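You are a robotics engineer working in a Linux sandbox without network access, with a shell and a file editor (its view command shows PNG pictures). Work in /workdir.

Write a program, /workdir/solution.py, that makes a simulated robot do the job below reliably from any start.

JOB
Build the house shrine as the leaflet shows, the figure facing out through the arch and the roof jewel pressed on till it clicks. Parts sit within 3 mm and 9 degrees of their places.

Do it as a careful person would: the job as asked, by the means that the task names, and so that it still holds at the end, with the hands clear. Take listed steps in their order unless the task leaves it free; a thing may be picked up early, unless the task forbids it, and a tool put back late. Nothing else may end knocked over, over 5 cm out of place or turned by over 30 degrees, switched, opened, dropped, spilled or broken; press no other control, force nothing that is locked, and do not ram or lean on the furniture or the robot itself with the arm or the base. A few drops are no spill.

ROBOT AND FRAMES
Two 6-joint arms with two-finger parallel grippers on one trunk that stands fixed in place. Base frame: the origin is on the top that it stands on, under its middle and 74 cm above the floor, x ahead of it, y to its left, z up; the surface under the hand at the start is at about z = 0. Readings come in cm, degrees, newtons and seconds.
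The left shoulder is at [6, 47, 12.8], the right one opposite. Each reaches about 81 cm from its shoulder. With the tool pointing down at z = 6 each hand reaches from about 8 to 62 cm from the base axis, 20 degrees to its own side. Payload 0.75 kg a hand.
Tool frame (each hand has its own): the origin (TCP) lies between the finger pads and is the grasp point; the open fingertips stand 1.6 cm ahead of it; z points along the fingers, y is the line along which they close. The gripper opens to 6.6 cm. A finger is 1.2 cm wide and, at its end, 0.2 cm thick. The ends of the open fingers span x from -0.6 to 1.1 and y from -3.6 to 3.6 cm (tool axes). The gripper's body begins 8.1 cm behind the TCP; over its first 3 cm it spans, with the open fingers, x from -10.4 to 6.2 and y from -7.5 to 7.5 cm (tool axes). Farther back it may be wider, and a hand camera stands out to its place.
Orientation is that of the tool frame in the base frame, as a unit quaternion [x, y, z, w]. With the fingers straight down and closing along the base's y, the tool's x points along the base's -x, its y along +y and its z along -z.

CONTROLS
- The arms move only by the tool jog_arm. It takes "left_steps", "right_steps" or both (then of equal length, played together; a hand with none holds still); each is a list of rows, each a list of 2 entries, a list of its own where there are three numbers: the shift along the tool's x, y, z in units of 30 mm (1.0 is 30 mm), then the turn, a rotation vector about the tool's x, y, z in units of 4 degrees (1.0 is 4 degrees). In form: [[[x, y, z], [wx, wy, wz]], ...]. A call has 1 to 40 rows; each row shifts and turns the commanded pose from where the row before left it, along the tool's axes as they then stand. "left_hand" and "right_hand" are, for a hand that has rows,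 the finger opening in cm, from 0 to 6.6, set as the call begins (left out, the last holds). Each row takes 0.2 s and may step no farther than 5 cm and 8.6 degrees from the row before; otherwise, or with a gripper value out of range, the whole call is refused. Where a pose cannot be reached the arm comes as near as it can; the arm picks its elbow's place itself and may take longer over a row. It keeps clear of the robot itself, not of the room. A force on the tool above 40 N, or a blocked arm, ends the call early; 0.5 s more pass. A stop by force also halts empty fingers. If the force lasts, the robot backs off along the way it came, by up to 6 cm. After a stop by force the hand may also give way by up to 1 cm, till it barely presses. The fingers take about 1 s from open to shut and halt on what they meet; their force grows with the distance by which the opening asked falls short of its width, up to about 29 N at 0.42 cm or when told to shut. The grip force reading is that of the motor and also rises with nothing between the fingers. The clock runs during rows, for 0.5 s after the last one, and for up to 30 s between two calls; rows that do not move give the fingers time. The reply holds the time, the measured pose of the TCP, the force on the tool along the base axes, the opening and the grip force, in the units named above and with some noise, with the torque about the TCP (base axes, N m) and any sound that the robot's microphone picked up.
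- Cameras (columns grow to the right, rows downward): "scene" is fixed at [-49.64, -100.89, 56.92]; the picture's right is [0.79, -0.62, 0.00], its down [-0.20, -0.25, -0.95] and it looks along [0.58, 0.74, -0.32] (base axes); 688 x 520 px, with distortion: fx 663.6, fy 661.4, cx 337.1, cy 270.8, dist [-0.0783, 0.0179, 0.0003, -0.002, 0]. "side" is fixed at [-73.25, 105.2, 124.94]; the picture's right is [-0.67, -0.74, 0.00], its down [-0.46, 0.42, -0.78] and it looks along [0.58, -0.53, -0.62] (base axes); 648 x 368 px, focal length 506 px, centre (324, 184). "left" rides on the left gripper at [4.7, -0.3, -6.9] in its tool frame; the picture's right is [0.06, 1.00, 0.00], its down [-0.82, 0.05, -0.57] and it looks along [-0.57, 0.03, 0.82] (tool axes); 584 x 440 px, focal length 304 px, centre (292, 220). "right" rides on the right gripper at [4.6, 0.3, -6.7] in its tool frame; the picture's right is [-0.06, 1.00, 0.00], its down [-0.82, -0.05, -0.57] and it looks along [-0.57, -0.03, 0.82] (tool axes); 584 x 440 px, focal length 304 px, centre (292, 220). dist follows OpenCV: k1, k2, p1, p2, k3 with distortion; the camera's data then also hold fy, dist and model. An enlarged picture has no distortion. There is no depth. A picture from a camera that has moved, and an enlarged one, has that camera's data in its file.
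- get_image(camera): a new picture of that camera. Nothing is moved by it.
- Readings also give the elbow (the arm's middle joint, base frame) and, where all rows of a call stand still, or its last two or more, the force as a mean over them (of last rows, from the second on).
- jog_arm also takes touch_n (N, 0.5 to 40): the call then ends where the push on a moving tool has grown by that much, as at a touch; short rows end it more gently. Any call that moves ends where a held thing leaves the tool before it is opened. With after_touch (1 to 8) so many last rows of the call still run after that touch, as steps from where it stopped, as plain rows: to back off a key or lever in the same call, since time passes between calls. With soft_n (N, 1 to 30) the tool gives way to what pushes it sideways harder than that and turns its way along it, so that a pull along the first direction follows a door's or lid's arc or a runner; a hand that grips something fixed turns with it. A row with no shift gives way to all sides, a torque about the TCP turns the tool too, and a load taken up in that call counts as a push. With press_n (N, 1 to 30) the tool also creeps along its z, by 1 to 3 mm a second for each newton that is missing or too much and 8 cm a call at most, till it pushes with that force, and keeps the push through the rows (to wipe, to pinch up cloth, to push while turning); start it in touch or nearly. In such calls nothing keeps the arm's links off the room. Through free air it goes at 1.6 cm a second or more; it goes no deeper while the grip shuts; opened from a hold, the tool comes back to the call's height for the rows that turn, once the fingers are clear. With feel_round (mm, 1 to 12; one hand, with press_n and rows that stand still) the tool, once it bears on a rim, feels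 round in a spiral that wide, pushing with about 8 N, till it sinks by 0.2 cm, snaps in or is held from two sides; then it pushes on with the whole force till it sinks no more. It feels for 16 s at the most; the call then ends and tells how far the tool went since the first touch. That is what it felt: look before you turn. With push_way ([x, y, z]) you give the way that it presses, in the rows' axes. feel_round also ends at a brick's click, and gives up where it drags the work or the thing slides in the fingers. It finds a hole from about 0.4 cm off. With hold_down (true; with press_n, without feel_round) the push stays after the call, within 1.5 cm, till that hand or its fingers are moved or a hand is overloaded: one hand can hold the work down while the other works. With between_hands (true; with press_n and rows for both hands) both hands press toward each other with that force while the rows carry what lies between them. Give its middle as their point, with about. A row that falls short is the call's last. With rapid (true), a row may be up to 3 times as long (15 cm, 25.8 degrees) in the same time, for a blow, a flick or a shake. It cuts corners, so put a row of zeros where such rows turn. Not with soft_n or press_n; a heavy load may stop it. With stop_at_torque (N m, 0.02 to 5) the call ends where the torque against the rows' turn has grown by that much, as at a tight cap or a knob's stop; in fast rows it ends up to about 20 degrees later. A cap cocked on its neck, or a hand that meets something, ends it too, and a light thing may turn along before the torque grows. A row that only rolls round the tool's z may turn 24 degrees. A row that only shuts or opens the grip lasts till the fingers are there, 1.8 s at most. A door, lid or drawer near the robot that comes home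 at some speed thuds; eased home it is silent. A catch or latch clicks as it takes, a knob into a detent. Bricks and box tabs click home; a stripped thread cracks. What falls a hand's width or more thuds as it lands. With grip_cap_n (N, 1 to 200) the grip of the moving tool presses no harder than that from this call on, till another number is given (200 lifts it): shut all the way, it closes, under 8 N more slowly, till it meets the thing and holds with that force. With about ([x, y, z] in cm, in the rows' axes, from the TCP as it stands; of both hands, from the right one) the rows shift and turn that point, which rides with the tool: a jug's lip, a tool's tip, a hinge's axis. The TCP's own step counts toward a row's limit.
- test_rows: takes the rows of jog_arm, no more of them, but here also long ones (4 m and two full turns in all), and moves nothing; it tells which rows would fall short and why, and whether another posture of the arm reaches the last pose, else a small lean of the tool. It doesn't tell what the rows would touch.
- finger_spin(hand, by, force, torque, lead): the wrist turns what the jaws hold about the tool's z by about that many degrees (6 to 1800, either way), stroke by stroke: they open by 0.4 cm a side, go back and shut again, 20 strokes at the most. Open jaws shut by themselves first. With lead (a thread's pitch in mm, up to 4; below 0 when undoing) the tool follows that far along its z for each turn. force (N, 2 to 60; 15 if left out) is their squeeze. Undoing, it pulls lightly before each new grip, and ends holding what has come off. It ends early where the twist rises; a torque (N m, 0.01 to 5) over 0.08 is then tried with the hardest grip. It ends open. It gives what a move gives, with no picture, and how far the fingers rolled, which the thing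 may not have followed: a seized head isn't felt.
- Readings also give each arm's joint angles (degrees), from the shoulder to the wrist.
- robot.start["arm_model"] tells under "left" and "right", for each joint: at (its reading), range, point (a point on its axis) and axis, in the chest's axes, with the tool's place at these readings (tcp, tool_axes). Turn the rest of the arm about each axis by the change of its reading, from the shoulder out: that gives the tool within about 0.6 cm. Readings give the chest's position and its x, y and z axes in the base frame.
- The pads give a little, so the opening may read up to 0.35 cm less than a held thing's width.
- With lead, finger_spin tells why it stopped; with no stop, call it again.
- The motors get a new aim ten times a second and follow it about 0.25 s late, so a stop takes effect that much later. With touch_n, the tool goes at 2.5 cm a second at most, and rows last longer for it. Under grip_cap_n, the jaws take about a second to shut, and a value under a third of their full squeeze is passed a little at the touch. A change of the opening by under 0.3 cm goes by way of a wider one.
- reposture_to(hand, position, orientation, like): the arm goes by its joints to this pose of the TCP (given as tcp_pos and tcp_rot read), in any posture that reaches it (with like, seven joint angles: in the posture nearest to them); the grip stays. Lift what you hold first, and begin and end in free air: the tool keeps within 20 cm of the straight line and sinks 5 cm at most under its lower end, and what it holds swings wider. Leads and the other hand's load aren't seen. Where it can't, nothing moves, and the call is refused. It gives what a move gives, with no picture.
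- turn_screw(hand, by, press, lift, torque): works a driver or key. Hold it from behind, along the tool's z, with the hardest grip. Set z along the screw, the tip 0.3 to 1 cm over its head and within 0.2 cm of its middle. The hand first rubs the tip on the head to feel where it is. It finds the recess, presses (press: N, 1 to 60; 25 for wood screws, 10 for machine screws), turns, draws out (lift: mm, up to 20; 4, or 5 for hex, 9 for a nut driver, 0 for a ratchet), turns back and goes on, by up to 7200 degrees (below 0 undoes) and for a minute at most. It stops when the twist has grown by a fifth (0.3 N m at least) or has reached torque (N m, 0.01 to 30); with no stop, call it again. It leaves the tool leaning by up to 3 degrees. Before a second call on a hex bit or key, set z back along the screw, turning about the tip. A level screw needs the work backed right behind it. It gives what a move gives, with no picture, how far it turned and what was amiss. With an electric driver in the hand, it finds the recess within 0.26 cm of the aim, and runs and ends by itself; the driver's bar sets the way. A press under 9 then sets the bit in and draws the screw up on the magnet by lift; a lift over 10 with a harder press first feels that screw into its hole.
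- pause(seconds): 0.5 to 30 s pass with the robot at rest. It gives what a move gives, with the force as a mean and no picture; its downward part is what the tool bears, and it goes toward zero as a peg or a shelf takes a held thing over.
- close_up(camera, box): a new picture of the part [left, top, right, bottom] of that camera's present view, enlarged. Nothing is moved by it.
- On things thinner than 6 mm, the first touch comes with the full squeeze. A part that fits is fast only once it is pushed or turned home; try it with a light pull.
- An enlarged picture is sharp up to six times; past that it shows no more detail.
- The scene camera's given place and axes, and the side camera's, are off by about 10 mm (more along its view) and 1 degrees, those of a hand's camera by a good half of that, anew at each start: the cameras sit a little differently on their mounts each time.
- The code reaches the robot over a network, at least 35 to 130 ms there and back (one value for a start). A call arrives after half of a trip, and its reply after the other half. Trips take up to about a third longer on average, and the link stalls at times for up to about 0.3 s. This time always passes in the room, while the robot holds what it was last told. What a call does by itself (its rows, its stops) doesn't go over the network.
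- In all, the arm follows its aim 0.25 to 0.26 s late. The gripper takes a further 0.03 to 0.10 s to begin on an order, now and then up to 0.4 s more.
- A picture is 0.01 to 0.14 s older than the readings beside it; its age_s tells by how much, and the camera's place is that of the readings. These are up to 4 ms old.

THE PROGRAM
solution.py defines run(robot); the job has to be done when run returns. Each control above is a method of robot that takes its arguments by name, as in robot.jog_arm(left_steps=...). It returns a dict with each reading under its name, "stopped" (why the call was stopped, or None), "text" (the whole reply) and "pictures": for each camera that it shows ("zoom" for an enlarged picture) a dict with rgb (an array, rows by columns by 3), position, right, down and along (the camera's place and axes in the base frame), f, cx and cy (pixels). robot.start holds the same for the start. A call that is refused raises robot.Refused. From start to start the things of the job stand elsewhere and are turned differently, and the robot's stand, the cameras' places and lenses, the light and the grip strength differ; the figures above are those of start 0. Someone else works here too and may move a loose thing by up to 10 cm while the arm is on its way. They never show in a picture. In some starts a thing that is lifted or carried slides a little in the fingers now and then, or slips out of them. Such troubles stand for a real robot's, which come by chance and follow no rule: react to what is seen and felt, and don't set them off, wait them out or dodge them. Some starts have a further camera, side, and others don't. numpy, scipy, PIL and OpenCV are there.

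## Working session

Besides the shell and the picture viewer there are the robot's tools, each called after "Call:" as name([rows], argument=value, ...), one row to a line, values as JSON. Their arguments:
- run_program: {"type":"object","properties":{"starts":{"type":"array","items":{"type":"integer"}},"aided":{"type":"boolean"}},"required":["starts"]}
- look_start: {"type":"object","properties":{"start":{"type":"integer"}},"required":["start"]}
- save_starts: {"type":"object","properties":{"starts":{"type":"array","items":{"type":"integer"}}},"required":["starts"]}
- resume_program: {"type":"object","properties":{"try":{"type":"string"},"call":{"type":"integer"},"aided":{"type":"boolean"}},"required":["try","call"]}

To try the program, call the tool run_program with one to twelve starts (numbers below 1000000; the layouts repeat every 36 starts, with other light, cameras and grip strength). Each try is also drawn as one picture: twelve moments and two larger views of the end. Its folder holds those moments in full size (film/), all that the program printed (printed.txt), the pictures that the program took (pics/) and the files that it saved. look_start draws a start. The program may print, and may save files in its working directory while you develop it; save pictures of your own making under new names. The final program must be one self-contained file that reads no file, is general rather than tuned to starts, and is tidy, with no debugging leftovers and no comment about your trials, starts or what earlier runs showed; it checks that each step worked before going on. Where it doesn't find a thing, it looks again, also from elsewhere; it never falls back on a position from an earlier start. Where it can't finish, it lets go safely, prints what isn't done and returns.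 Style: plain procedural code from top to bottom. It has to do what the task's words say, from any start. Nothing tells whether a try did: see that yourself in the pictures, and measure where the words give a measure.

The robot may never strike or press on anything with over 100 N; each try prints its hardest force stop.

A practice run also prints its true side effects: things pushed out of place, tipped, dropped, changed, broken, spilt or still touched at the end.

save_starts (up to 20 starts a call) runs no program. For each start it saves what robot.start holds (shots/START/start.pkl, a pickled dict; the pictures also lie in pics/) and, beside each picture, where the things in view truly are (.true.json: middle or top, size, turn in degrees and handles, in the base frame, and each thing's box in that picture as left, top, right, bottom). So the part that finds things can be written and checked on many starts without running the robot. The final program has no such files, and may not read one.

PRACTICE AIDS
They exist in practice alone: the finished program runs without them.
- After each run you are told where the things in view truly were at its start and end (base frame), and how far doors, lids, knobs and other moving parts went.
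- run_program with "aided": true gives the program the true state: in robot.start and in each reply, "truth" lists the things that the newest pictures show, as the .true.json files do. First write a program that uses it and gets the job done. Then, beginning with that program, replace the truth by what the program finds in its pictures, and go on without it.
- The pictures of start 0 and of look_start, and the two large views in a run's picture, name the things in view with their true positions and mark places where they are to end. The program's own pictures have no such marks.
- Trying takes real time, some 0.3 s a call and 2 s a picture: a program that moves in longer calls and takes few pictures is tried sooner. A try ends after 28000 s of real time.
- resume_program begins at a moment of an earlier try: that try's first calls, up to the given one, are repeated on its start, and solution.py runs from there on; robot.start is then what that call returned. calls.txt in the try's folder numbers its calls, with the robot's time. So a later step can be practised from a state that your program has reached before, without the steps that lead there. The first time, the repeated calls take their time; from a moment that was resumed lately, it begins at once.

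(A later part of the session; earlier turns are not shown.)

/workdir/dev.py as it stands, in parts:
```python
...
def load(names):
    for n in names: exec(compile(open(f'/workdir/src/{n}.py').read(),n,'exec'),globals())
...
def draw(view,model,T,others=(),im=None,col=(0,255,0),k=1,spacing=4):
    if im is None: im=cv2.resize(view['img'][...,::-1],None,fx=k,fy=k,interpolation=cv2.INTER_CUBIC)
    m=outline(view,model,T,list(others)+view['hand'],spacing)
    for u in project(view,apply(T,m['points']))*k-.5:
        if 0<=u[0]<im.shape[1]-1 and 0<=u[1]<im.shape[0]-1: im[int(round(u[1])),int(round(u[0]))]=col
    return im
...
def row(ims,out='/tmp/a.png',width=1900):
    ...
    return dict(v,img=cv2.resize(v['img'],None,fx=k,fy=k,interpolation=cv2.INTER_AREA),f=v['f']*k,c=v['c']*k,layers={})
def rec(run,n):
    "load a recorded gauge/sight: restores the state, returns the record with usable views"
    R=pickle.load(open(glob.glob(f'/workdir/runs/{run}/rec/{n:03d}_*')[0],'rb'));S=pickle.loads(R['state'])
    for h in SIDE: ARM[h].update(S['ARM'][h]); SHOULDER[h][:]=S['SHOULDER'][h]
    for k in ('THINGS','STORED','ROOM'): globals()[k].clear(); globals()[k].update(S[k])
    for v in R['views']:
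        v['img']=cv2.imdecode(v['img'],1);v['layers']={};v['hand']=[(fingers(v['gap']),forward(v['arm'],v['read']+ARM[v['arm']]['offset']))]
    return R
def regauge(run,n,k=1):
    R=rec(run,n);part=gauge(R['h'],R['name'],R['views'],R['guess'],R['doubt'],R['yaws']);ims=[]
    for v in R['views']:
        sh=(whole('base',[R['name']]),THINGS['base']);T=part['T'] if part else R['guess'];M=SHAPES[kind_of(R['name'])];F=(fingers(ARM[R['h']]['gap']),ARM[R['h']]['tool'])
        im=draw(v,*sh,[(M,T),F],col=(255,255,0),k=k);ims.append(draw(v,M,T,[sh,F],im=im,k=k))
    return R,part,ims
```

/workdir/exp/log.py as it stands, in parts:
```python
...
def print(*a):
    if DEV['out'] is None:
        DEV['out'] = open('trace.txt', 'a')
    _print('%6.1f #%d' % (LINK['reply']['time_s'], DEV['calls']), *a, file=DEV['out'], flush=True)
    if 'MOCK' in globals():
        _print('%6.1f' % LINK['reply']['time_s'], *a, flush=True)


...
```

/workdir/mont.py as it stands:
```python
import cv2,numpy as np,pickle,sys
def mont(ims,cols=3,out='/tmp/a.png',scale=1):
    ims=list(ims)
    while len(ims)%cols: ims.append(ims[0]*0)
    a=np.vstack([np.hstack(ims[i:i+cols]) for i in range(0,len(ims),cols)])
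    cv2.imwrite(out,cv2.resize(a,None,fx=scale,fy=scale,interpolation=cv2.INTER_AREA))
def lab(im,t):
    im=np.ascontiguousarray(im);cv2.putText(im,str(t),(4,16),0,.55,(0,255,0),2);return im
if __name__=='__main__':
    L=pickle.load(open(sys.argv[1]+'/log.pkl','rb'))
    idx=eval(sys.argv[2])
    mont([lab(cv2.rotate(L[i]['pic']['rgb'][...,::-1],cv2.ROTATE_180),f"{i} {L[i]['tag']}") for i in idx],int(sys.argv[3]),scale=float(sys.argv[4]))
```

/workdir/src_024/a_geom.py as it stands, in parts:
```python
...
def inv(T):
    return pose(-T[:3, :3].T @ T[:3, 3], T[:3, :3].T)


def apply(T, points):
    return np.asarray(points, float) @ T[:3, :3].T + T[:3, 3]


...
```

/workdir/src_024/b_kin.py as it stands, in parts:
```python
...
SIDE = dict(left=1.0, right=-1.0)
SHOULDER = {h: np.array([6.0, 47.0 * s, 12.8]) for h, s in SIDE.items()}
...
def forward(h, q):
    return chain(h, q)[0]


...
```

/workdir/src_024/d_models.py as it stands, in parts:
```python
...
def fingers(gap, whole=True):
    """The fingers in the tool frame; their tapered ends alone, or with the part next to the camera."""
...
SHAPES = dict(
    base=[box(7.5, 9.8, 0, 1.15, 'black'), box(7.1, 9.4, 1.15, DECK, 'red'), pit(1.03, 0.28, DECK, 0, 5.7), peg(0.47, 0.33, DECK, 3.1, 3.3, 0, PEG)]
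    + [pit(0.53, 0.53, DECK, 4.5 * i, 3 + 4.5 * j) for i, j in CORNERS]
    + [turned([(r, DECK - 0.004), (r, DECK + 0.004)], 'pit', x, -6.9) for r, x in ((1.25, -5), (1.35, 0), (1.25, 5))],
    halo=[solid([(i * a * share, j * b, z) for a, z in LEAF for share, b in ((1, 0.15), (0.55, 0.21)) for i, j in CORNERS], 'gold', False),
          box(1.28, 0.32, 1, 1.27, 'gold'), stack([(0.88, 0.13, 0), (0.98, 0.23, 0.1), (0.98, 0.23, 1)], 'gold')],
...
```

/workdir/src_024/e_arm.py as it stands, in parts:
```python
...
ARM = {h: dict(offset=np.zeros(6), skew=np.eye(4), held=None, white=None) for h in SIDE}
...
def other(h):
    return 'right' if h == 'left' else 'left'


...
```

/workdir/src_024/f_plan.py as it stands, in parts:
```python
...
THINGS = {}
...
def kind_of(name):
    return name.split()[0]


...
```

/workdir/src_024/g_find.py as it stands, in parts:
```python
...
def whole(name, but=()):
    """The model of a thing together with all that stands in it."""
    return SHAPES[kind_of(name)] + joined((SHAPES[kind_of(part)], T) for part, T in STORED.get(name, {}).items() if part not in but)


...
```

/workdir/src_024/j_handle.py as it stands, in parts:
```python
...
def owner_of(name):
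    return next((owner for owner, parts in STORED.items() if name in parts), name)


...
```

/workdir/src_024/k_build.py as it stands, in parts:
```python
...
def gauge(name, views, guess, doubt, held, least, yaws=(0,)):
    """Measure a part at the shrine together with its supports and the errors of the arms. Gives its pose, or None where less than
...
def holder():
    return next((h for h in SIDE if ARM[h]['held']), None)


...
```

```bash
cd /workdir && python - <<'EOF'
s=open('dev.py').read()
s=s[:s.index('def rec(run,n):')]+'''def rec(run,n):
    "load a recorded gauge/sight: restores the state, returns the record with usable views"
    R=pickle.load(open(glob.glob(f'/workdir/runs/{run}/rec/{n:03d}_*')[0],'rb'));S=pickle.loads(R['state'])
    for h in SIDE: ARM[h].update(S['ARM'][h]); SHOULDER[h][:]=S['SHOULDER'][h]
    for k in ('THINGS','STORED','ROOM'): globals()[k].clear(); globals()[k].update(S[k])
    for v in R['views']:
        v['img']=cv2.imdecode(v['img'],1);v['layers']={}
        if 'hands' in v: v['hand']=[(fingers(g),T) for g,T in zip((v['gap'],ARM[other(v['arm'])]['gap']),v['hands'])]
        else: v['hand']=[(fingers(v['gap']),forward(v['arm'],v['read']+ARM[v['arm']]['offset']))]
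    return R
def regauge(run,n,k=1,marks=True):
    "replay a record; gives the record, the pose and pictures with the fitted outlines"
    R=rec(run,n);ims=[];name=R['name'];M=SHAPES[kind_of(name)]
    if R['kind']!='gauge':
        o=owner_of(name);T=R['T'] if R['T'] is not None else R['guess']
        return R,T,[draw(v,whole(o),T,k=k) for v in R['views']]
    T=gauge(name,R['views'],R['guess'],R['doubt'],R['held'],R['least'],R['yaws'])
    for v in R['views']:
        sh=(whole('base',[name]),THINGS['base']);P=R['guess'] if T is None else T;P=v['drift']@P if R['held'] else P
        if not marks: ims.append(cv2.resize(v['img'][...,::-1],None,fx=k,fy=k,interpolation=cv2.INTER_CUBIC));continue
        im=draw(v,*sh,[(M,P)],col=(255,255,0),k=k);ims.append(draw(v,M,P,[sh],im=im,k=k))
    return R,T,ims
'''
open('dev.py','w').write(s)
EOF
cat > t.py <<'EOF'
from dev import *
ims=[]
for run,n in (('024_start7',51),('024_start7',58),('024_start7',62)):
    R,T,i=regauge(run,n,1);ims+=i
    h=holder();print(n,apply(inv(ARM[h]['held'][1]),[(-.223,0,1.6),(.77,0,1.6)]))
row(ims,width=1780)
EOF
python t.py
```

```text
51 [[ 0.82 -0.22  0.94]
 [-0.05  0.02  0.52]]
58 [[ 0.93 -0.25  0.45]
 [ 0.08 -0.02 -0.02]]
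62 [[ 0.87 -0.22  0.38]
 [ 0.02  0.01 -0.08]]
```

View /tmp/a.png

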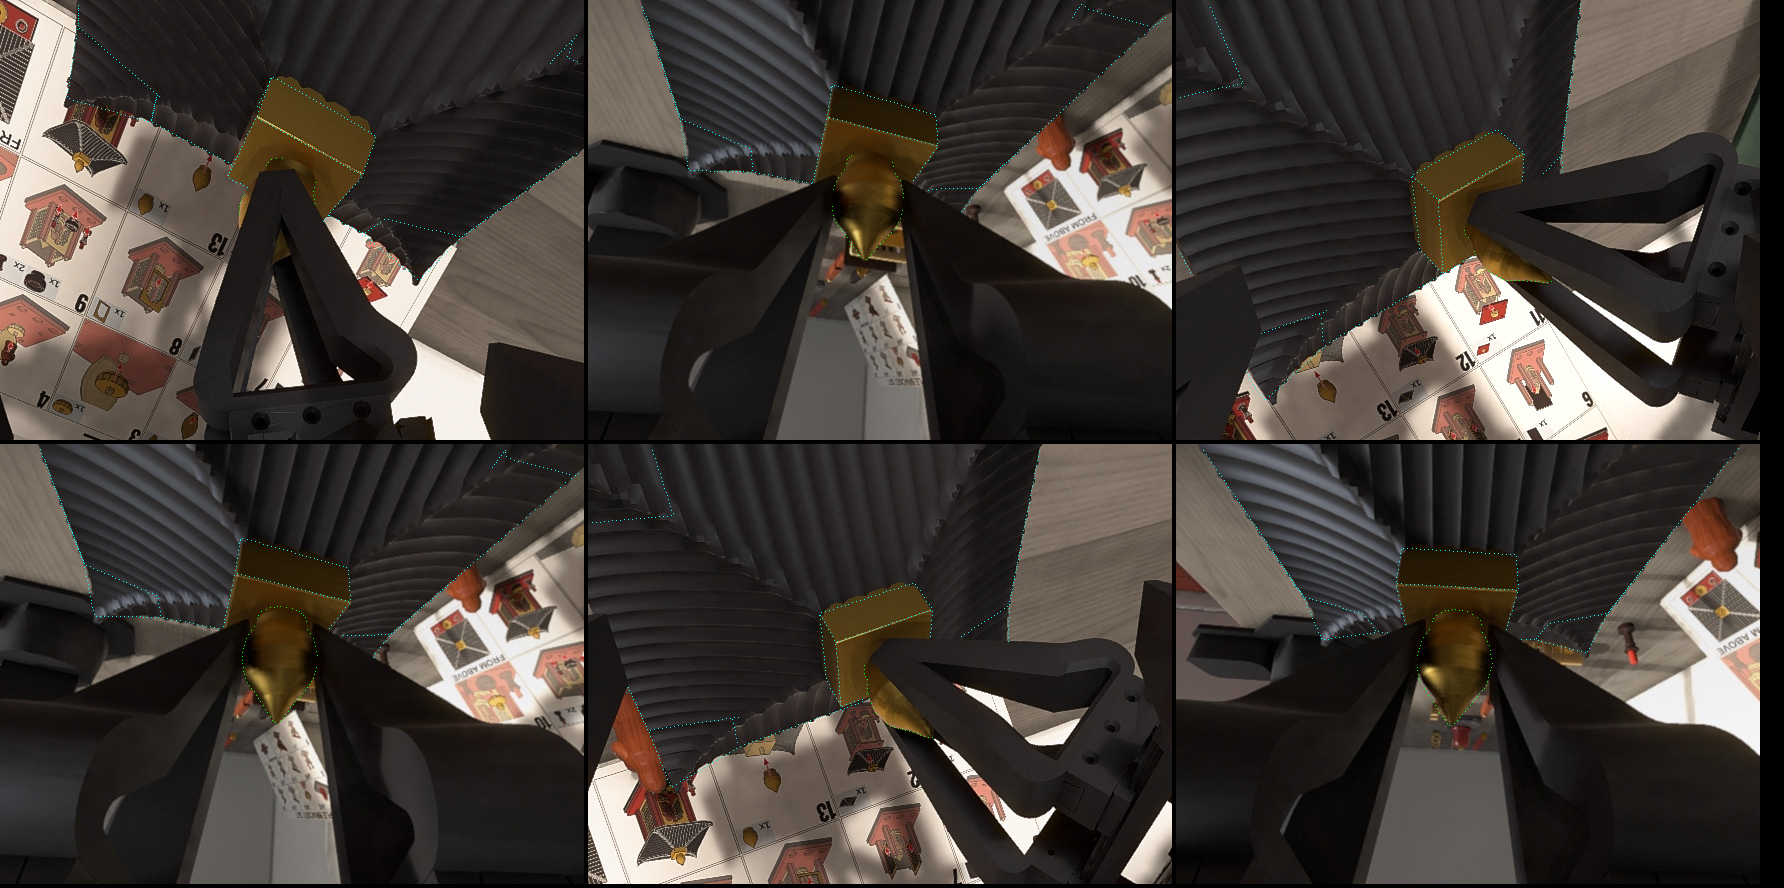

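```bash
cd /workdir && sed -n '/===== jewel/,$p' runs/024_start13/trace.txt | cut -c1-250 | tail -n +61 | head -40; grep -n "" runs/024_start13/calls.txt | sed -n '526,586p' | cut -c1-110 | awk 'NR%3==0'
```

```text
1355.9 #530   examined base [22.22 -4.94 -0.08] -75.3 2 share 0.50 suits 0.14
1370.6 #534 base peak 0.34 [22.5 -4. ] 1370.6 2
1382.8 #538   examined base [22.15 -4.91  0.01] -75.2 2 share 0.48 suits 0.07
1382.8 #538 base peak 0.32 [26.5 -3. ] 1382.8 4
1397.8 #542   examined base [25.83 -3.93 -0.02] 104.7 2 share 0.36 suits 0.06
1397.8 #542 base peak 0.31 [24.5 -2.5] 1397.8 6
1414.8 #546   examined base [25.65 -2.94  0.03] -65.3 2 share 0.28 suits 0.07
1456.5 #554 base peak 0.30 [20.5 -7. ] 1456.5 12
1474.9 #558   examined base [20.63 -7.89  0.05] -165.1 2 share 0.36 suits 0.13
1525.2 #568 base peak 0.30 [20.5 -5. ] 1525.2 19
1540.0 #572   examined base [20.46 -4.33 -0.03] 125.2 2 share 0.17 suits 0.03
1593.8 #582 base peak 0.28 [20. -3.] 1593.8 25
1620.5 #586   examined base [19.43 -2.75 -0.  ] 148.5 2 share 0.18 suits 0.03
1620.5 #586 not found: base
1620.5 #586 Traceback (most recent call last):
  File "solution.py", line 2165, in whole_job
    seat_part(name)
    ~~~~~~~~~^^^^^^
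  File "solution.py", line 1944, in seat_part
    draw_up(holder())
    ~~~~~~~^^^^^^^^^^
  File "solution.py", line 1928, in draw_up
    over = between(seat_of(name), held_pose(h))
                   ~~~~~~~^^^^^^
  File "solution.py", line 1716, in seat_of
    return THINGS['base'] @ moved(seat, np.mean(found - meant, axis=0)) @ flat(0, 0, 0, turn)
           ~~~~~~^^^^^^^^
KeyError: 'base'

528:528 1349.9 s close_up
531:531 1363.2 s jog_arm
534:534 1370.7 s get_image
537:537 1382.8 s jog_arm
540:540 1392.3 s close_up
543:543 1408.9 s jog_arm
546:546 1415.0 s close_up
549:549 1438.8 s jog_arm
552:552 1448.8 s get_image
555:555 1469.5 s jog_arm
558:558 1475.1 s close_up
561:561 1498.7 s jog_arm
564:564 1508.6 s get_image
567:567 1525.2 s jog_arm
570:570 1535.8 s close_up
573:573 1557.8 s jog_arm
576:576 1572.3 s jog_arm
579:579 1587.5 s jog_arm
582:582 1593.9 s get_image
585:585 1620.5 s jog_arm
```

View /workdir/runs/024_start13/film.png

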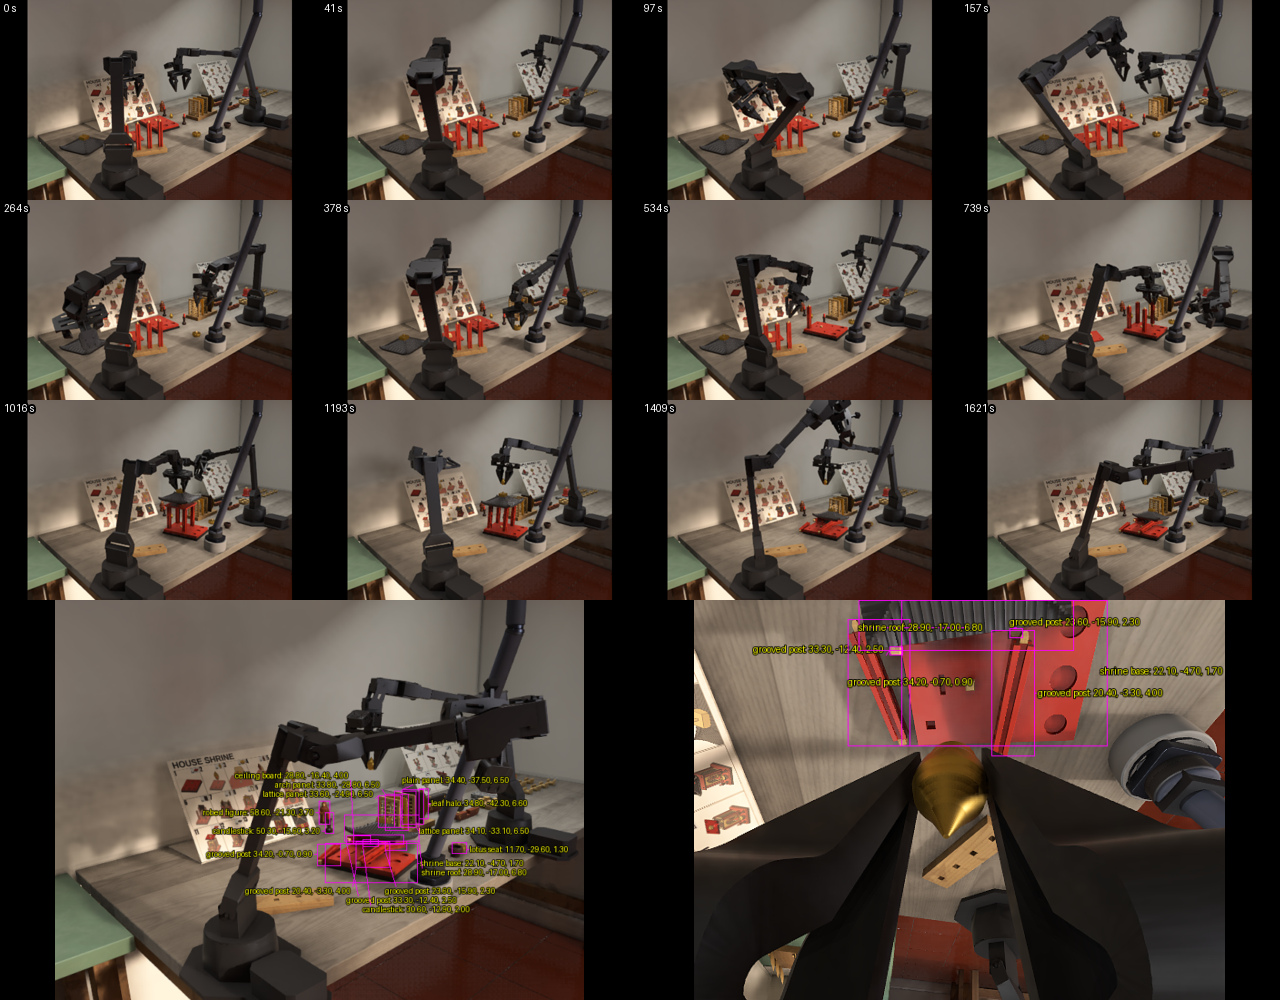

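```bash
cd /workdir && ls runs/024_start13/rec | sed -n '57,68p' | tr '\n' ' '; cat > t.py <<'EOF'
from dev import *
ims=[]
for run,n in (('024_start13',58),('024_start13',66),('024_start7',52)):
    R,T,i=regauge(run,n,1);ims+=i
row(ims,width=1780)
EOF
python t.py; sed -n '/===== plain/,$p' runs/024_start5/trace.txt | cut -c1-230 | head -75
```

```text
057_gauge_jewel.pkl 058_examine_base.pkl 059_examine_base.pkl 060_examine_base.pkl 061_examine_base.pkl 062_examine_base.pkl 063_gauge_jewel.pkl 064_gauge_jewel.pkl 065_gauge_jewel.pkl 066_examine_base.pkl 067_examine_base.pkl 068_examine_base.pkl  673.4 #280 ===== plain
 685.9 #284   sight 37 plain right True share 0.61 suits 0.59 [-0.05  0.24 -0.06 -0.05  0.01  0.12]
 687.6 #285   poise 1 [ 0.06 -0.06  2.95  2.1  -0.36 -0.09] q [ 15.  -0. 105.  -0.  77.  12.]
 689.2 #286     sink 1.70: 1.63 [-0.01  0.04  1.42 -0.29 -0.32] fz 1.5
 690.8 #287     sink 0.60: 0.62 [-0.02 -0.03  0.28 -0.15 -0.34] fz 1.9
 692.4 #288     sink 0.02: 0.09 [-0.03 -0.02 -0.23  0.26  0.17] fz 0.9
 694.3 #289   grasped plain right gap 0.37 32.7 tilt 1
 710.1 #295   gauge 38 plain ++ OK 0.80 [0.85 0.74] moved [ 0.05 -0.06  0.03  0.7  -0.01  0.09] off [-0.05 -0.16 14.28 -0.19  0.63 -0.1 ] sd [0.4  0.67 0.56] [ 0.09 -0.16] [ 0.05 -0.15]
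 714.4 #297   poise 2 [ 0.11 -0.11  2.63 -0.97 -0.93 -0.04] q [ 75.  12.  64.  -1. 103. 153.]
 716.2 #298     sink 13.00: 13.28 [ 0.12 -0.04 -0.71 -0.54 -0.23] fz 0.9
 718.0 #299     sink 13.00: 12.75 [-0.05 -0.05 -0.21 -0.23  0.04] fz 1.3
 719.8 #300     sink 13.00: 13.05 [ 0.02 -0.04 -0.38 -0.39  0.19] fz 1.0
 724.6 #304   gauge 39 plain +++ OK 0.73 [0.85 0.65 0.71] moved [-0.02  0.    0.06  0.15  0.13 -0.01] off [ 0.01 -0.14 13.01 -0.06 -0.1   0.16] sd [0.27 0.34 0.37] [ 0.07 -0.17] [ 0.06 -0.15]
 728.5 #305     sink 12.70: 12.50 [-0.04 -0.05  0.02 -0.03 -0.13] fz 1.9
 731.3 #306     sink 11.65: 11.63 [-0.05  0.02  0.2   0.29  0.08] fz 2.2
 731.3 #308   gauge 40 plain ++ OK 0.66 [0.65 0.69] moved [-0.01  0.04  0.05  0.14 -0.01 -0.05] off [ 0.01 -0.08 11.7   0.34  0.28 -0.8 ] sd [0.37 0.37 0.42] [ 0.05 -0.19] [ 0.04 -0.08]
 734.3 #309     sink 11.34: 11.30 [-0.02  0.02  0.26  0.36 -0.1 ] fz 1.8
 735.9 #310     sink 10.95: 10.87 [-0.02 -0.01  0.26  0.36 -0.07] fz 1.7
 735.9 #312   gauge 41 plain ++ OK 0.66 [0.65 0.69] moved [ 0.01  0.03 -0.04  0.11 -0.04  0.04] off [ 0.04 -0.06 10.85  0.36  0.33 -0.72] sd [0.3  0.38 0.38] [ 0.05 -0.25] [ 0.1  -0.15]
 739.1 #313     sink 9.52: 8.84 [-0.02  0.03  0.54  0.64 -0.15] fz 2.5
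 739.1 #315   gauge 42 plain ++ OK 0.79 [0.82 0.75] moved [-0.02  0.01 -0.02  0.09 -0.21 -0.08] off [ 0.03  0.    8.85  0.62  0.43 -0.51] sd [0.28 0.36 0.33] [ 0.02 -0.25] [ 0.06 -0.2 ]
 742.3 #316     sink 7.52: 7.04 [-0.2  -0.01  0.41  0.85 -0.1 ] fz 1.7
 744.1 #317     sink 5.74: 5.73 [-0.07 -0.    0.1  -0.03 -0.3 ] fz 1.2
 745.9 #318     sink 4.43: 4.74 [ 0.09  0.02 -0.   -0.43 -0.21] fz 2.4
 747.7 #319     sink 3.44: 3.79 [ 0.01  0.04 -0.16 -0.42  0.02] fz 2.3
 749.5 #320     sink 2.49: 3.15 [ 0.21 -0.01 -0.35 -0.9   0.08] fz 1.9
 751.3 #321     sink 1.85: 2.00 [ 0.07  0.05 -0.06 -0.35  0.13] fz 2.4
 753.0 #322     sink 0.70: 0.72 [ 0.01  0.01 -0.02 -0.03  0.2 ] fz 2.5
 753.0 #322   >> feed_panel True
 754.6 #323     sink 0.32: 0.23 [-0.03  0.08  0.24  0.19  0.06] fz 1.1
 756.2 #324     sink -0.17: 0.11 [ 0.09 -0.14 -0.17 -0.04 -0.24] fz 12.4
 757.8 #325     sink -0.29: 0.10 [ 0.12 -0.16 -0.26 -0.11 -0.16] fz 13.4
 759.4 #326     sink -0.45: 0.10 [ 0.22 -0.2  -0.45 -0.59 -0.14] fz 14.7
 759.4 #328   gauge 43 plain ++ OK 0.57 [0.45 0.66] moved [-0.2  -0.05 -0.09  0.01  1.19 -0.06] off [ 0.02 -0.23  0.04 -0.45  0.6  -1.01] sd [0.63 0.97 0.39] [ 0.03 -0.2 ] [ 0.1  -0.11]
 759.4 #328   >> insert True
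 766.6 #333   gauge 44 plain ++ OK 0.64 [0.51 0.75] moved [-0.02 -0.01 -0.06  0.31  1.69  0.32] off [-0.05 -0.02 -0.07  0.32  1.69  0.94] sd [1.09 0.75 0.33] [ 0.04 -0.16] [ 0.13 -0.14]
 766.6 #333   >> confirm True
 766.6 #333 CHECKPOINT plain cpu 178
 766.6 #333 ===== lattice 1
 779.6 #337   sight 45 lattice 1 right True share 0.68 suits 0.74 [-0.13  0.1  -0.03 -0.07  0.08 -0.52]
 782.3 #339   poise 2 [ 0.16  0.06  2.6   2.92  0.09 -0.06] q [ 23.   3. 104.  -0.  75.  20.]
 783.9 #340     sink 1.70: 1.80 [-0.05  0.    2.23  0.07  0.01] fz 2.0
 785.5 #341     sink 0.60: 0.51 [-0.02  0.03  1.04 -0.14 -0.44] fz 0.1
 787.1 #342     sink -0.09: -0.14 [ 0.02 -0.01  0.14 -0.02 -0.03] fz 1.2
 788.9 #343   grasped lattice 1 right gap 0.39 32.7 tilt 1
 801.7 #348   gauge 46 lattice 1 ++ OK 0.76 [0.88 0.64] moved [ 0.08 -0.02 -0.26  0.32  0.27 -0.22] off [ 0.07 -0.09 14.37 -0.42  0.34  0.49] sd [0.66 0.36 0.56] [ 0.05 -0.13] [ 0.   -0.16]
 805.9 #350   poise 2 [-0.01  0.03  2.39 -0.34 -0.12  0.05] q [65.  9. 71. -0. 99. 54.]
 807.6 #351     sink 13.00: 13.32 [ 0.07 -0.15 -0.7  -0.21  0.  ] fz 1.8
 809.4 #352     sink 13.00: 13.01 [ 0.01  0.02 -0.12 -0.13  0.01] fz 1.7
 811.2 #353     sink 13.00: 12.89 [ 0.1   0.14  0.09 -0.26  0.02] fz 2.2
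 816.2 #357   gauge 47 lattice 1 +++ OK 0.76 [0.86 0.76 0.64] moved [-0.02 -0.01 -0.06  0.18 -0.03  0.14] off [ 0.09  0.09 12.74  0.4  -0.19  0.2 ] sd [0.26 0.25 0.37] [ 0.06 -0.12] [ 0.02 -0.08]
 820.1 #358     sink 12.70: 12.75 [-0.09 -0.04 -0.15  0.19  0.09] fz 2.5
 822.9 #359     sink 11.65: 11.51 [-0.01  0.04  0.18  0.17  0.06] fz 2.1
 822.9 #361   gauge 48 lattice 1 ++ OK 0.69 [0.71 0.67] moved [ 0.01  0.01  0.03  0.09 -0.1  -0.09] off [ 0.06 -0.   11.55  0.27  0.06 -0.02] sd [0.27 0.32 0.4 ] [ 0.03 -0.12] [-0.   -0.07]
 826.0 #362     sink 11.19: 11.03 [0.   0.03 0.28 0.18 0.  ] fz 0.7
 827.5 #363     sink 10.74: 10.78 [0.06 0.04 0.27 0.07 0.02] fz 1.7
 827.5 #365   gauge 49 lattice 1 ++ OK 0.72 [0.79 0.66] moved [-0.    0.03 -0.03  0.03 -0.07 -0.08] off [ 0.1   0.01 10.76  0.3  -0.01 -0.04] sd [0.27 0.3  0.38] [ 0.03 -0.1 ] [ 0.01 -0.09]
 831.0 #366     sink 9.45: 9.21 [ 0.07  0.06  0.42  0.1  -0.06] fz 1.6
 832.7 #367     sink 8.70: 8.33 [-0.02  0.05  0.32  0.34  0.  ] fz 1.3
 832.7 #369   gauge 50 lattice 1 ++ OK 0.71 [0.68 0.74] moved [-0.02  0.02 -0.05  0.04  0.26  0.  ] off [ 0.    0.04  8.29  0.36  0.6  -0.03] sd [0.36 0.32 0.43] [ 0.03 -0.1 ] [ 0.01 -0.1 ]
 836.1 #370     sink 6.97: 6.63 [0.08 0.1  0.34 0.25 0.12] fz 1.6
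 837.9 #371     sink 5.33: 5.34 [-0.01  0.08  0.11  0.14 -0.23] fz 1.8
 839.7 #372     sink 4.04: 4.34 [ 0.01  0.04 -0.13 -0.07 -0.17] fz 1.0
 841.5 #373     sink 3.04: 3.45 [ 0.07 -0.07 -0.5  -0.51 -0.21] fz 1.7
 843.3 #374     sink 2.15: 2.65 [ 0.09 -0.13 -0.61 -0.62 -0.02] fz 2.3
 845.1 #375     sink 1.35: 1.38 [-0.01 -0.04 -0.22 -0.19  0.04] fz 1.4
 846.9 #376     sink 0.70: 0.56 [-0.08 -0.    0.05  0.24  0.07] fz 0.2
 846.9 #376   >> feed_panel True
 848.5 #377     sink 0.16: 0.21 [ 0.03 -0.04  0.04  0.01  0.11] fz 7.6
 850.1 #378     sink -0.19: 0.18 [ 0.13 -0.12 -0.08 -0.1  -0.02] fz 14.7
 851.6 #379     sink -0.37: 0.17 [ 0.22 -0.13 -0.1  -0.32  0.12] fz 16.0
 851.6 #381   gauge 51 lattice 1 ++ OK 0.78 [0.69 0.81] moved [-0.08  0.08  0.08  0.02  0.71 -0.13] off [ 0.03  0.03  0.27 -0.08  0.39 -0.42] sd [1.06 0.43 0.44] [ 0.13 -0.12] [ 0.16 -0.26]
 851.6 #381   >> insert True
 859.1 #386   gauge 52 lattice 1 ++ OK 0.56 [0.51 0.59] moved [-0.    0.01 -0.11  0.19 -0.08 -0.4 ] off [ 0.06 -0.07 -0.12  0.19 -0.08 -0.22] sd [0.81 1.1  0.39] [ 0.08 -0.1 ] [ 0.08 -0.12]
 859.1 #386   >> confirm True
```

View /tmp/a.png

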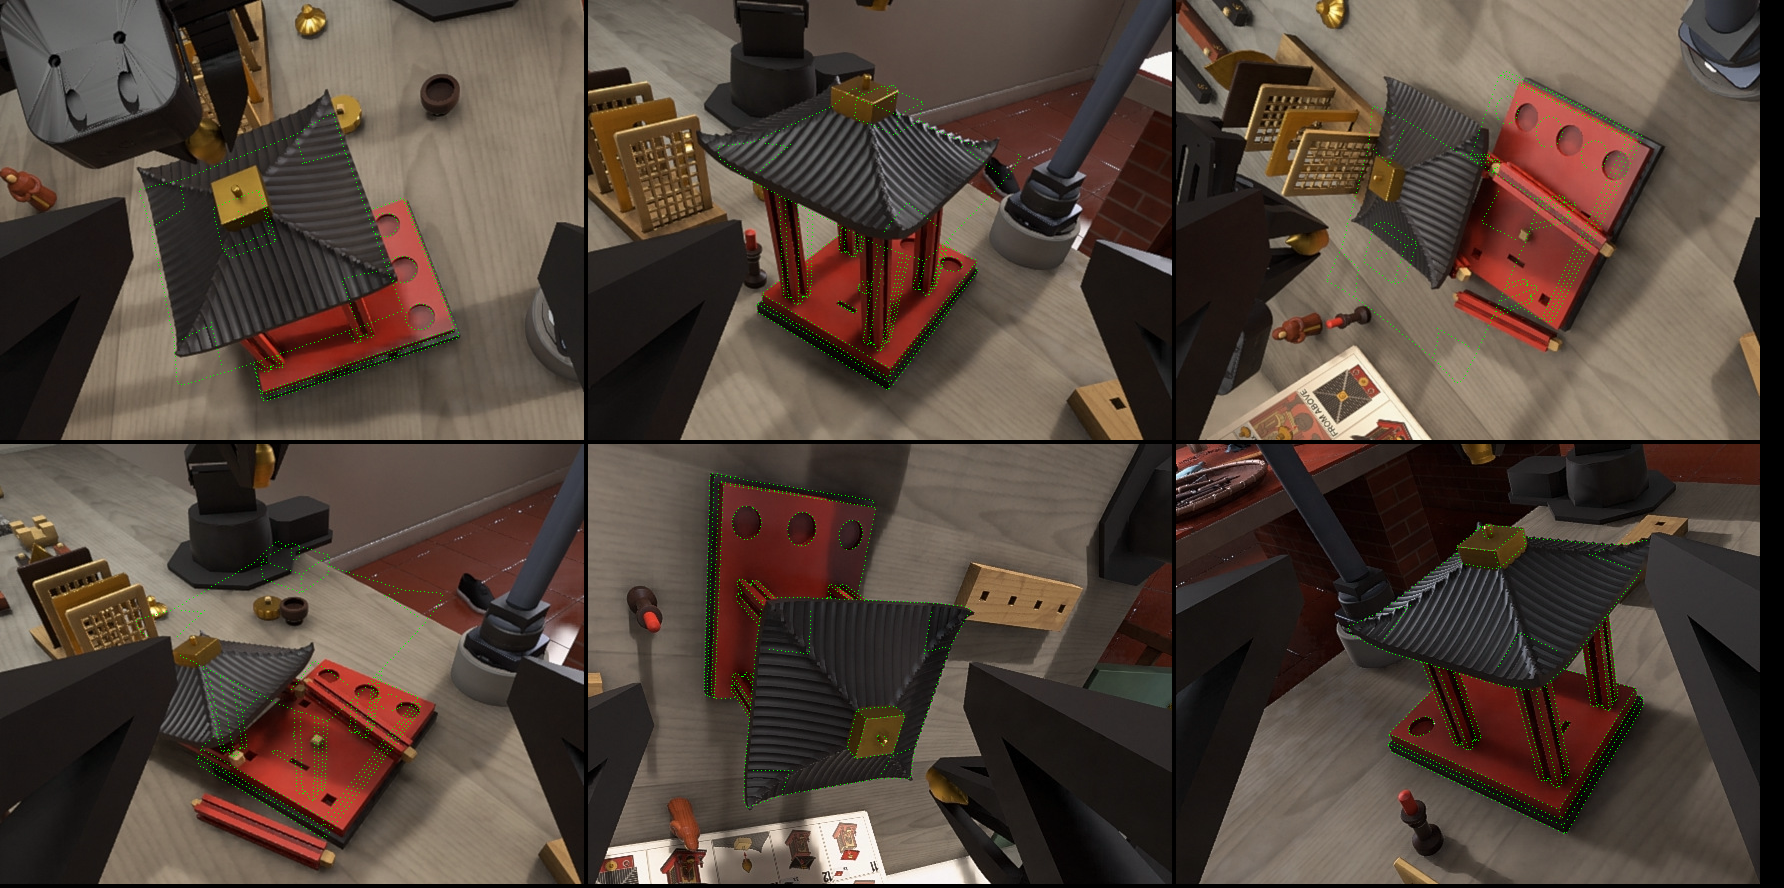

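```bash
cd /workdir && grep -v "sink\|poise\|CHECKP\|>> " runs/024_start2/trace.txt | cut -c1-200 | sed 's/ sd \[.*//; s/  */ /g'
```

```text
 116.5 #43 leaflet peak 0.69 [55. 1.5] 116.5 20
 133.2 #47 examined leaflet [54.93 1.58 0.16] 0.2 2 share 0.87 suits 0.00
 133.2 #47 rack peak 0.38 [ 30.5 -29. ] 133.2 22
 144.7 #51 examined rack [ 30.59 -29.14 -0.1 ] -0.8 2 share 0.72 suits 0.56
 144.7 #51 holder peak 0.66 [27.5 25.5] 144.7 24
 157.2 #55 examined holder [27.53 25.24 0.01] 101.7 2 share 0.93 suits 0.59
 157.2 #55 roof peak 0.27 [48.5 41. ] 157.2 26
 171.0 #59 examined roof [48.6 41.57 0.1 ] 105.5 2 share 0.82 suits 0.29
 171.0 #59 ceiling peak 1.06 [43.5 22.5] 171.0 28
 188.2 #63 examined ceiling [43.5 22.36 0.02] 9.6 2 share 0.93 suits 0.70
 203.6 #67 figure peak 0.55 [14.5 -2.5] 203.6 32
 224.8 #73 examined figure [14.61 -2.39 0.07] -67.7 3 share 0.74 suits 0.35
 224.8 #73 candlestick 1 peak 0.72 [ 31.5 -49. ] 224.8 35
 244.9 #77 examined candlestick 1 [ 31.78 -48.88 -0.05] -0.0 2 share 0.96 suits 0.40
 244.9 #77 candlestick 2 peak 0.71 [50. -6.5] 244.9 37
 255.6 #81 examined candlestick 2 [50.24 -6.71 -0.03] -0.0 2 share 0.91 suits 0.52
 255.6 #81 bowl peak 0.69 [ 24.5 -10.5] 255.6 39
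 264.9 #85 examined bowl [ 24.11 -10.77 0. ] -0.0 2 share 0.96 suits 0.55
 264.9 #85 lotus peak 0.77 [ 20.5 -35. ] 264.9 41
 274.7 #89 examined lotus [ 20.38 -34.95 -0.02] 38.6 2 share 0.92 suits 0.57
 274.7 #89 lid peak 0.77 [ 33.5 -14. ] 274.7 43
 288.4 #93 examined lid [ 33.15 -14.15 -0.03] -0.0 2 share 0.88 suits 0.54
 288.4 #93 jewel peak 0.77 [18.5 21. ] 288.4 45
 299.5 #97 examined jewel [18.5 20.93 -0.03] -0.0 2 share 0.93 suits 0.66
 299.5 #97 site [35.78 2.67] -85 -> [28. -3.] -73 ['bowl']
 323.9 #101 sight 13 bowl right True share 0.94 suits 0.65 [-0. 0.08 0.04 -0.01 -0.01 0. ]
 332.3 #106 grasped bowl right gap 3.86 25.6 tilt 1
 354.8 #120 sight 14 bowl right True share 0.95 suits 0.59 [-0.04 -0.07 0.09 0.02 -0. 0. ]
 364.9 #124 sight 15 base left False share 0.13 suits 0.08 [-0.43 -0.26 0.02 -0.02 0.02 -0.09]
 376.4 #128 base peak 0.74 [27. 1.5] 376.4 2
 389.1 #132 examined base [26.99 1.7 -0.03] -85.5 2 share 0.96 suits 0.58
 399.8 #135 sight 17 base left True share 0.97 suits 0.81 [-0.04 -0.01 0. 0.17 0.04 0.14]
 408.2 #140 grasped base left gap 0.99 26.2 tilt 12
 427.2 #148 examined base [28. -2.91 -0. ] -73.8 2 share 0.96 suits 0.40
 427.2 #148 ===== halo
 440.8 #152 sight 19 halo right True share 0.59 suits 0.67 [ 0.03 0.1 0.05 -0.2 -0.08 0.31]
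 449.4 #157 grasped halo right gap 0.37 25.7 tilt 12
 464.2 #163 gauge 20 halo ++ OK 0.80 [0.87 0.77] moved [ 0.09 -0. 0.12 0.74 -1.08 0.23] off [ 0.34 0.2 3.24 0.74 -1.72 -0.07]
 477.9 #170 gauge 21 halo +++ OK 0.92 [0.87 0.95 0.9 ] moved [ 0.01 0.02 -0.09 0.19 0.58 0.09] off [-0.05 -0.12 1.77 -0.21 0.34 0.2 ]
 491.9 #178 gauge 22 halo ++ OK 0.98 [0.98 0.98] moved [ 0.11 -0.02 0.02 -0.32 -0.37 0.06] off [-0.05 0.01 -0.02 0.11 0.23 0.02]
 498.7 #183 gauge 23 halo ++ OK 0.98 [0.98 0.98] moved [-0.03 0.01 -0.02 0.59 0.2 -0.18] off [-0.03 0.01 -0.02 0.59 0.2 -0.18]
 498.7 #183 ===== lotus
 513.6 #187 sight 24 lotus right True share 0.78 suits 0.66 [ 0.12 -0.01 0.07 -0.04 0. 0.4 ]
 525.5 #194 grasped lotus right gap 4.28 25.8 tilt 24
 539.1 #199 gauge 25 lotus ++ OK 0.91 [0.94 0.89] moved [ 0.07 -0.11 -0.09 0.2 -0.71 1.72] off [-0.01 -1.2 2.94 0.06 -1.6 1.69]
 565.5 #211 gauge 26 lotus +++ OK 0.92 [0.93 0.94 0.91] moved [ 0.01 -0.01 -0.01 0.26 -0.1 -2.06] off [ 0.12 0.03 1.78 -1.22 -2.47 -2.11]
 583.6 #219 gauge 27 lotus ++ OK 0.91 [0.9 0.91] moved [ 0. -0.07 0.03 -0.9 -0.26 0. ] off [-0.05 0. 0.03 -0.03 0.64 0.09]
 589.8 #224 gauge 28 lotus ++ OK 0.86 [0.96 0.79] moved [-0.04 0.01 0.02 0.24 -0.04 0.2 ] off [-0.04 0.01 0.02 0.24 -0.04 0.2 ]
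 589.8 #224 ===== figure
 605.6 #228 sight 29 figure right True share 0.91 suits 0.36 [-0.01 -0.12 0.01 -0.03 -0.01 -0.52]
 614.1 #233 grasped figure right gap 2.91 26.4 tilt 0
 627.0 #238 gauge 30 figure ++ OK 0.63 [0.59 0.69] moved [-0.03 0. 0.03 0.22 -0.3 -1.84] off [-0.13 -0.95 3.37 0.22 0.08 -2.02]
 646.1 #246 gauge 31 figure +++ OK 0.67 [0.57 0.77 0.76] moved [ 0.01 -0. 0.01 -0.37 0.01 3.97] off [ 0.07 -0.08 1.92 -0.96 -0.36 3.72]
 660.8 #254 gauge 32 figure ++ OK 0.77 [0.68 0.88] moved [-0.02 -0.08 0.04 -0.73 0.14 -0. ] off [-0.03 -0. 0. -0.61 0.3 -0.13]
 667.4 #259 gauge 33 figure ++ OK 0.74 [0.67 0.82] moved [-0. -0.01 -0.03 -0.05 0.12 -0.65] off [-0.02 -0.03 -0.03 -0.05 0.12 -0.65]
 667.4 #259 ===== bowl
 680.1 #263 sight 34 bowl right True share 0.94 suits 0.66 [-0.02 -0.08 0.03 0.02 -0.01 -0. ]
 689.7 #269 grasped bowl right gap 3.87 26.2 tilt 0
 701.2 #274 gauge 35 bowl ++ OK 0.95 [0.96 0.94] moved [ 0.04 -0.04 -0.09 0.2 0.45 0.05] off [ 0.03 -0. 3.06 0.43 0.61 0. ]
 719.2 #282 gauge 36 bowl +++ OK 0.97 [0.97 0.97 0.96] moved [-0.01 -0. -0. 0.08 0.03 -0.07] off [ 0.1 0.03 1.61 -0.58 -1.16 -0. ]
 730.3 #289 gauge 37 bowl ++ OK 0.93 [0.98 0.92] moved [ 0.09 -0. 0.01 -0.3 -1.37 0.01] off [-0.02 0.09 0.1 0.71 0.17 0. ]
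 736.3 #294 gauge 38 bowl ++ OK 0.96 [0.98 0.94] moved [-0.02 0.08 0.11 0.35 0.19 0. ] off [-0.02 0.08 0.11 0.35 0.19 -0. ]
 736.3 #294 ===== candlestick 1
 750.8 #298 sight 39 candlestick 1 right True share 0.94 suits 0.38 [ 0.05 -0.16 -0.01 -0. 0.16 0.02]
 759.0 #303 grasped candlestick 1 right gap 0.86 26.6 tilt 1
 781.4 #309 gauge 40 candlestick 1 ++ OK 0.88 [0.89 0.86] moved [-0.01 0.08 -0.14 0.53 -0.29 -0.19] off [ 0.22 0.22 2.55 0.69 -0.93 -0. ]
 798.8 #317 gauge 41 candlestick 1 +++ OK 0.87 [0.92 0.86 0.8 ] moved [-0. -0.03 -0.03 0.05 0.01 0.04] off [ 0.03 0.02 1.46 -0.44 -0.99 -0. ]
 808.8 #323 gauge 42 candlestick 1 ++ OK 0.85 [0.83 0.88] moved [ 0.05 -0.01 0.02 -0.3 -0.27 -0.01] off [-0.06 0.06 0.14 0.13 0.14 -0. ]
 814.9 #328 gauge 43 candlestick 1 ++ OK 0.91 [0.89 0.94] moved [-0.03 0.06 0.13 0.19 0.21 -0. ] off [-0.03 0.06 0.13 0.19 0.21 -0. ]
 814.9 #328 ===== candlestick 2
 828.3 #332 sight 44 candlestick 2 right True share 0.97 suits 0.55 [ 0.06 0.07 -0.04 -0.04 0.05 0.01]
 836.7 #337 grasped candlestick 2 right gap 0.85 25.7 tilt 23
 848.0 #342 gauge 45 candlestick 2 ++ OK 0.89 [0.89 0.89] moved [-0. -0.03 -0.1 0.51 0.22 0.11] off [-0.04 0.12 2.84 1.11 0.14 0. ]
 862.7 #350 gauge 46 candlestick 2 +++ OK 0.87 [0.91 0.88 0.83] moved [ 0.03 0.01 -0.02 0. 0.01 -0.09] off [ 0.11 -0.03 1.68 -0.99 -1.16 -0. ]
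 874.0 #357 gauge 47 candlestick 2 ++ OK 0.90 [0.93 0.87] moved [ 0.33 -0.29 0.03 -3.13 -3.35 0.01] off [ 0.01 0.05 0.12 -0.41 0.11 0. ]
 880.4 #362 gauge 48 candlestick 2 ++ OK 0.93 [0.91 0.96] moved [ 0.01 0.05 0.12 0.12 0.17 -0. ] off [0.01 0.05 0.12 0.12 0.17 0. ]
 880.4 #362 ===== lid
 891.9 #366 sight 49 lid right True share 0.99 suits 0.80 [ 0.03 0.03 -0.03 -0.01 0.01 0. ]
 900.2 #371 grasped lid right gap 1.14 25.8 tilt 18
 911.7 #376 gauge 50 lid ++ OK 0.86 [0.8 0.93] moved [ 0.04 -0.06 -0.1 0.02 -0.02 -0.19] off [-0.06 0.05 2.54 0.27 -0.51 0. ]
 930.7 #385 gauge 51 lid +++ OK 0.92 [0.87 0.92 0.98] moved [ 0. -0.02 -0. -0.17 -0.04 0.01] off [ 0.01 -0.02 1.67 -0.67 -0.5 0. ]
 944.5 #393 gauge 52 lid ++ OK 0.94 [0.91 0.96] moved [ 0.05 0. 0.04 -0.35 -0.58 -0.04] off [-0.04 0.02 -0.03 0.08 0.24 0. ]
 951.5 #398 gauge 53 lid ++ OK 0.94 [0.91 0.98] moved [-0.02 0.02 -0.01 -0.17 -0.1 0. ] off [-0.03 0.02 -0.01 -0.17 -0.1 0. ]
```

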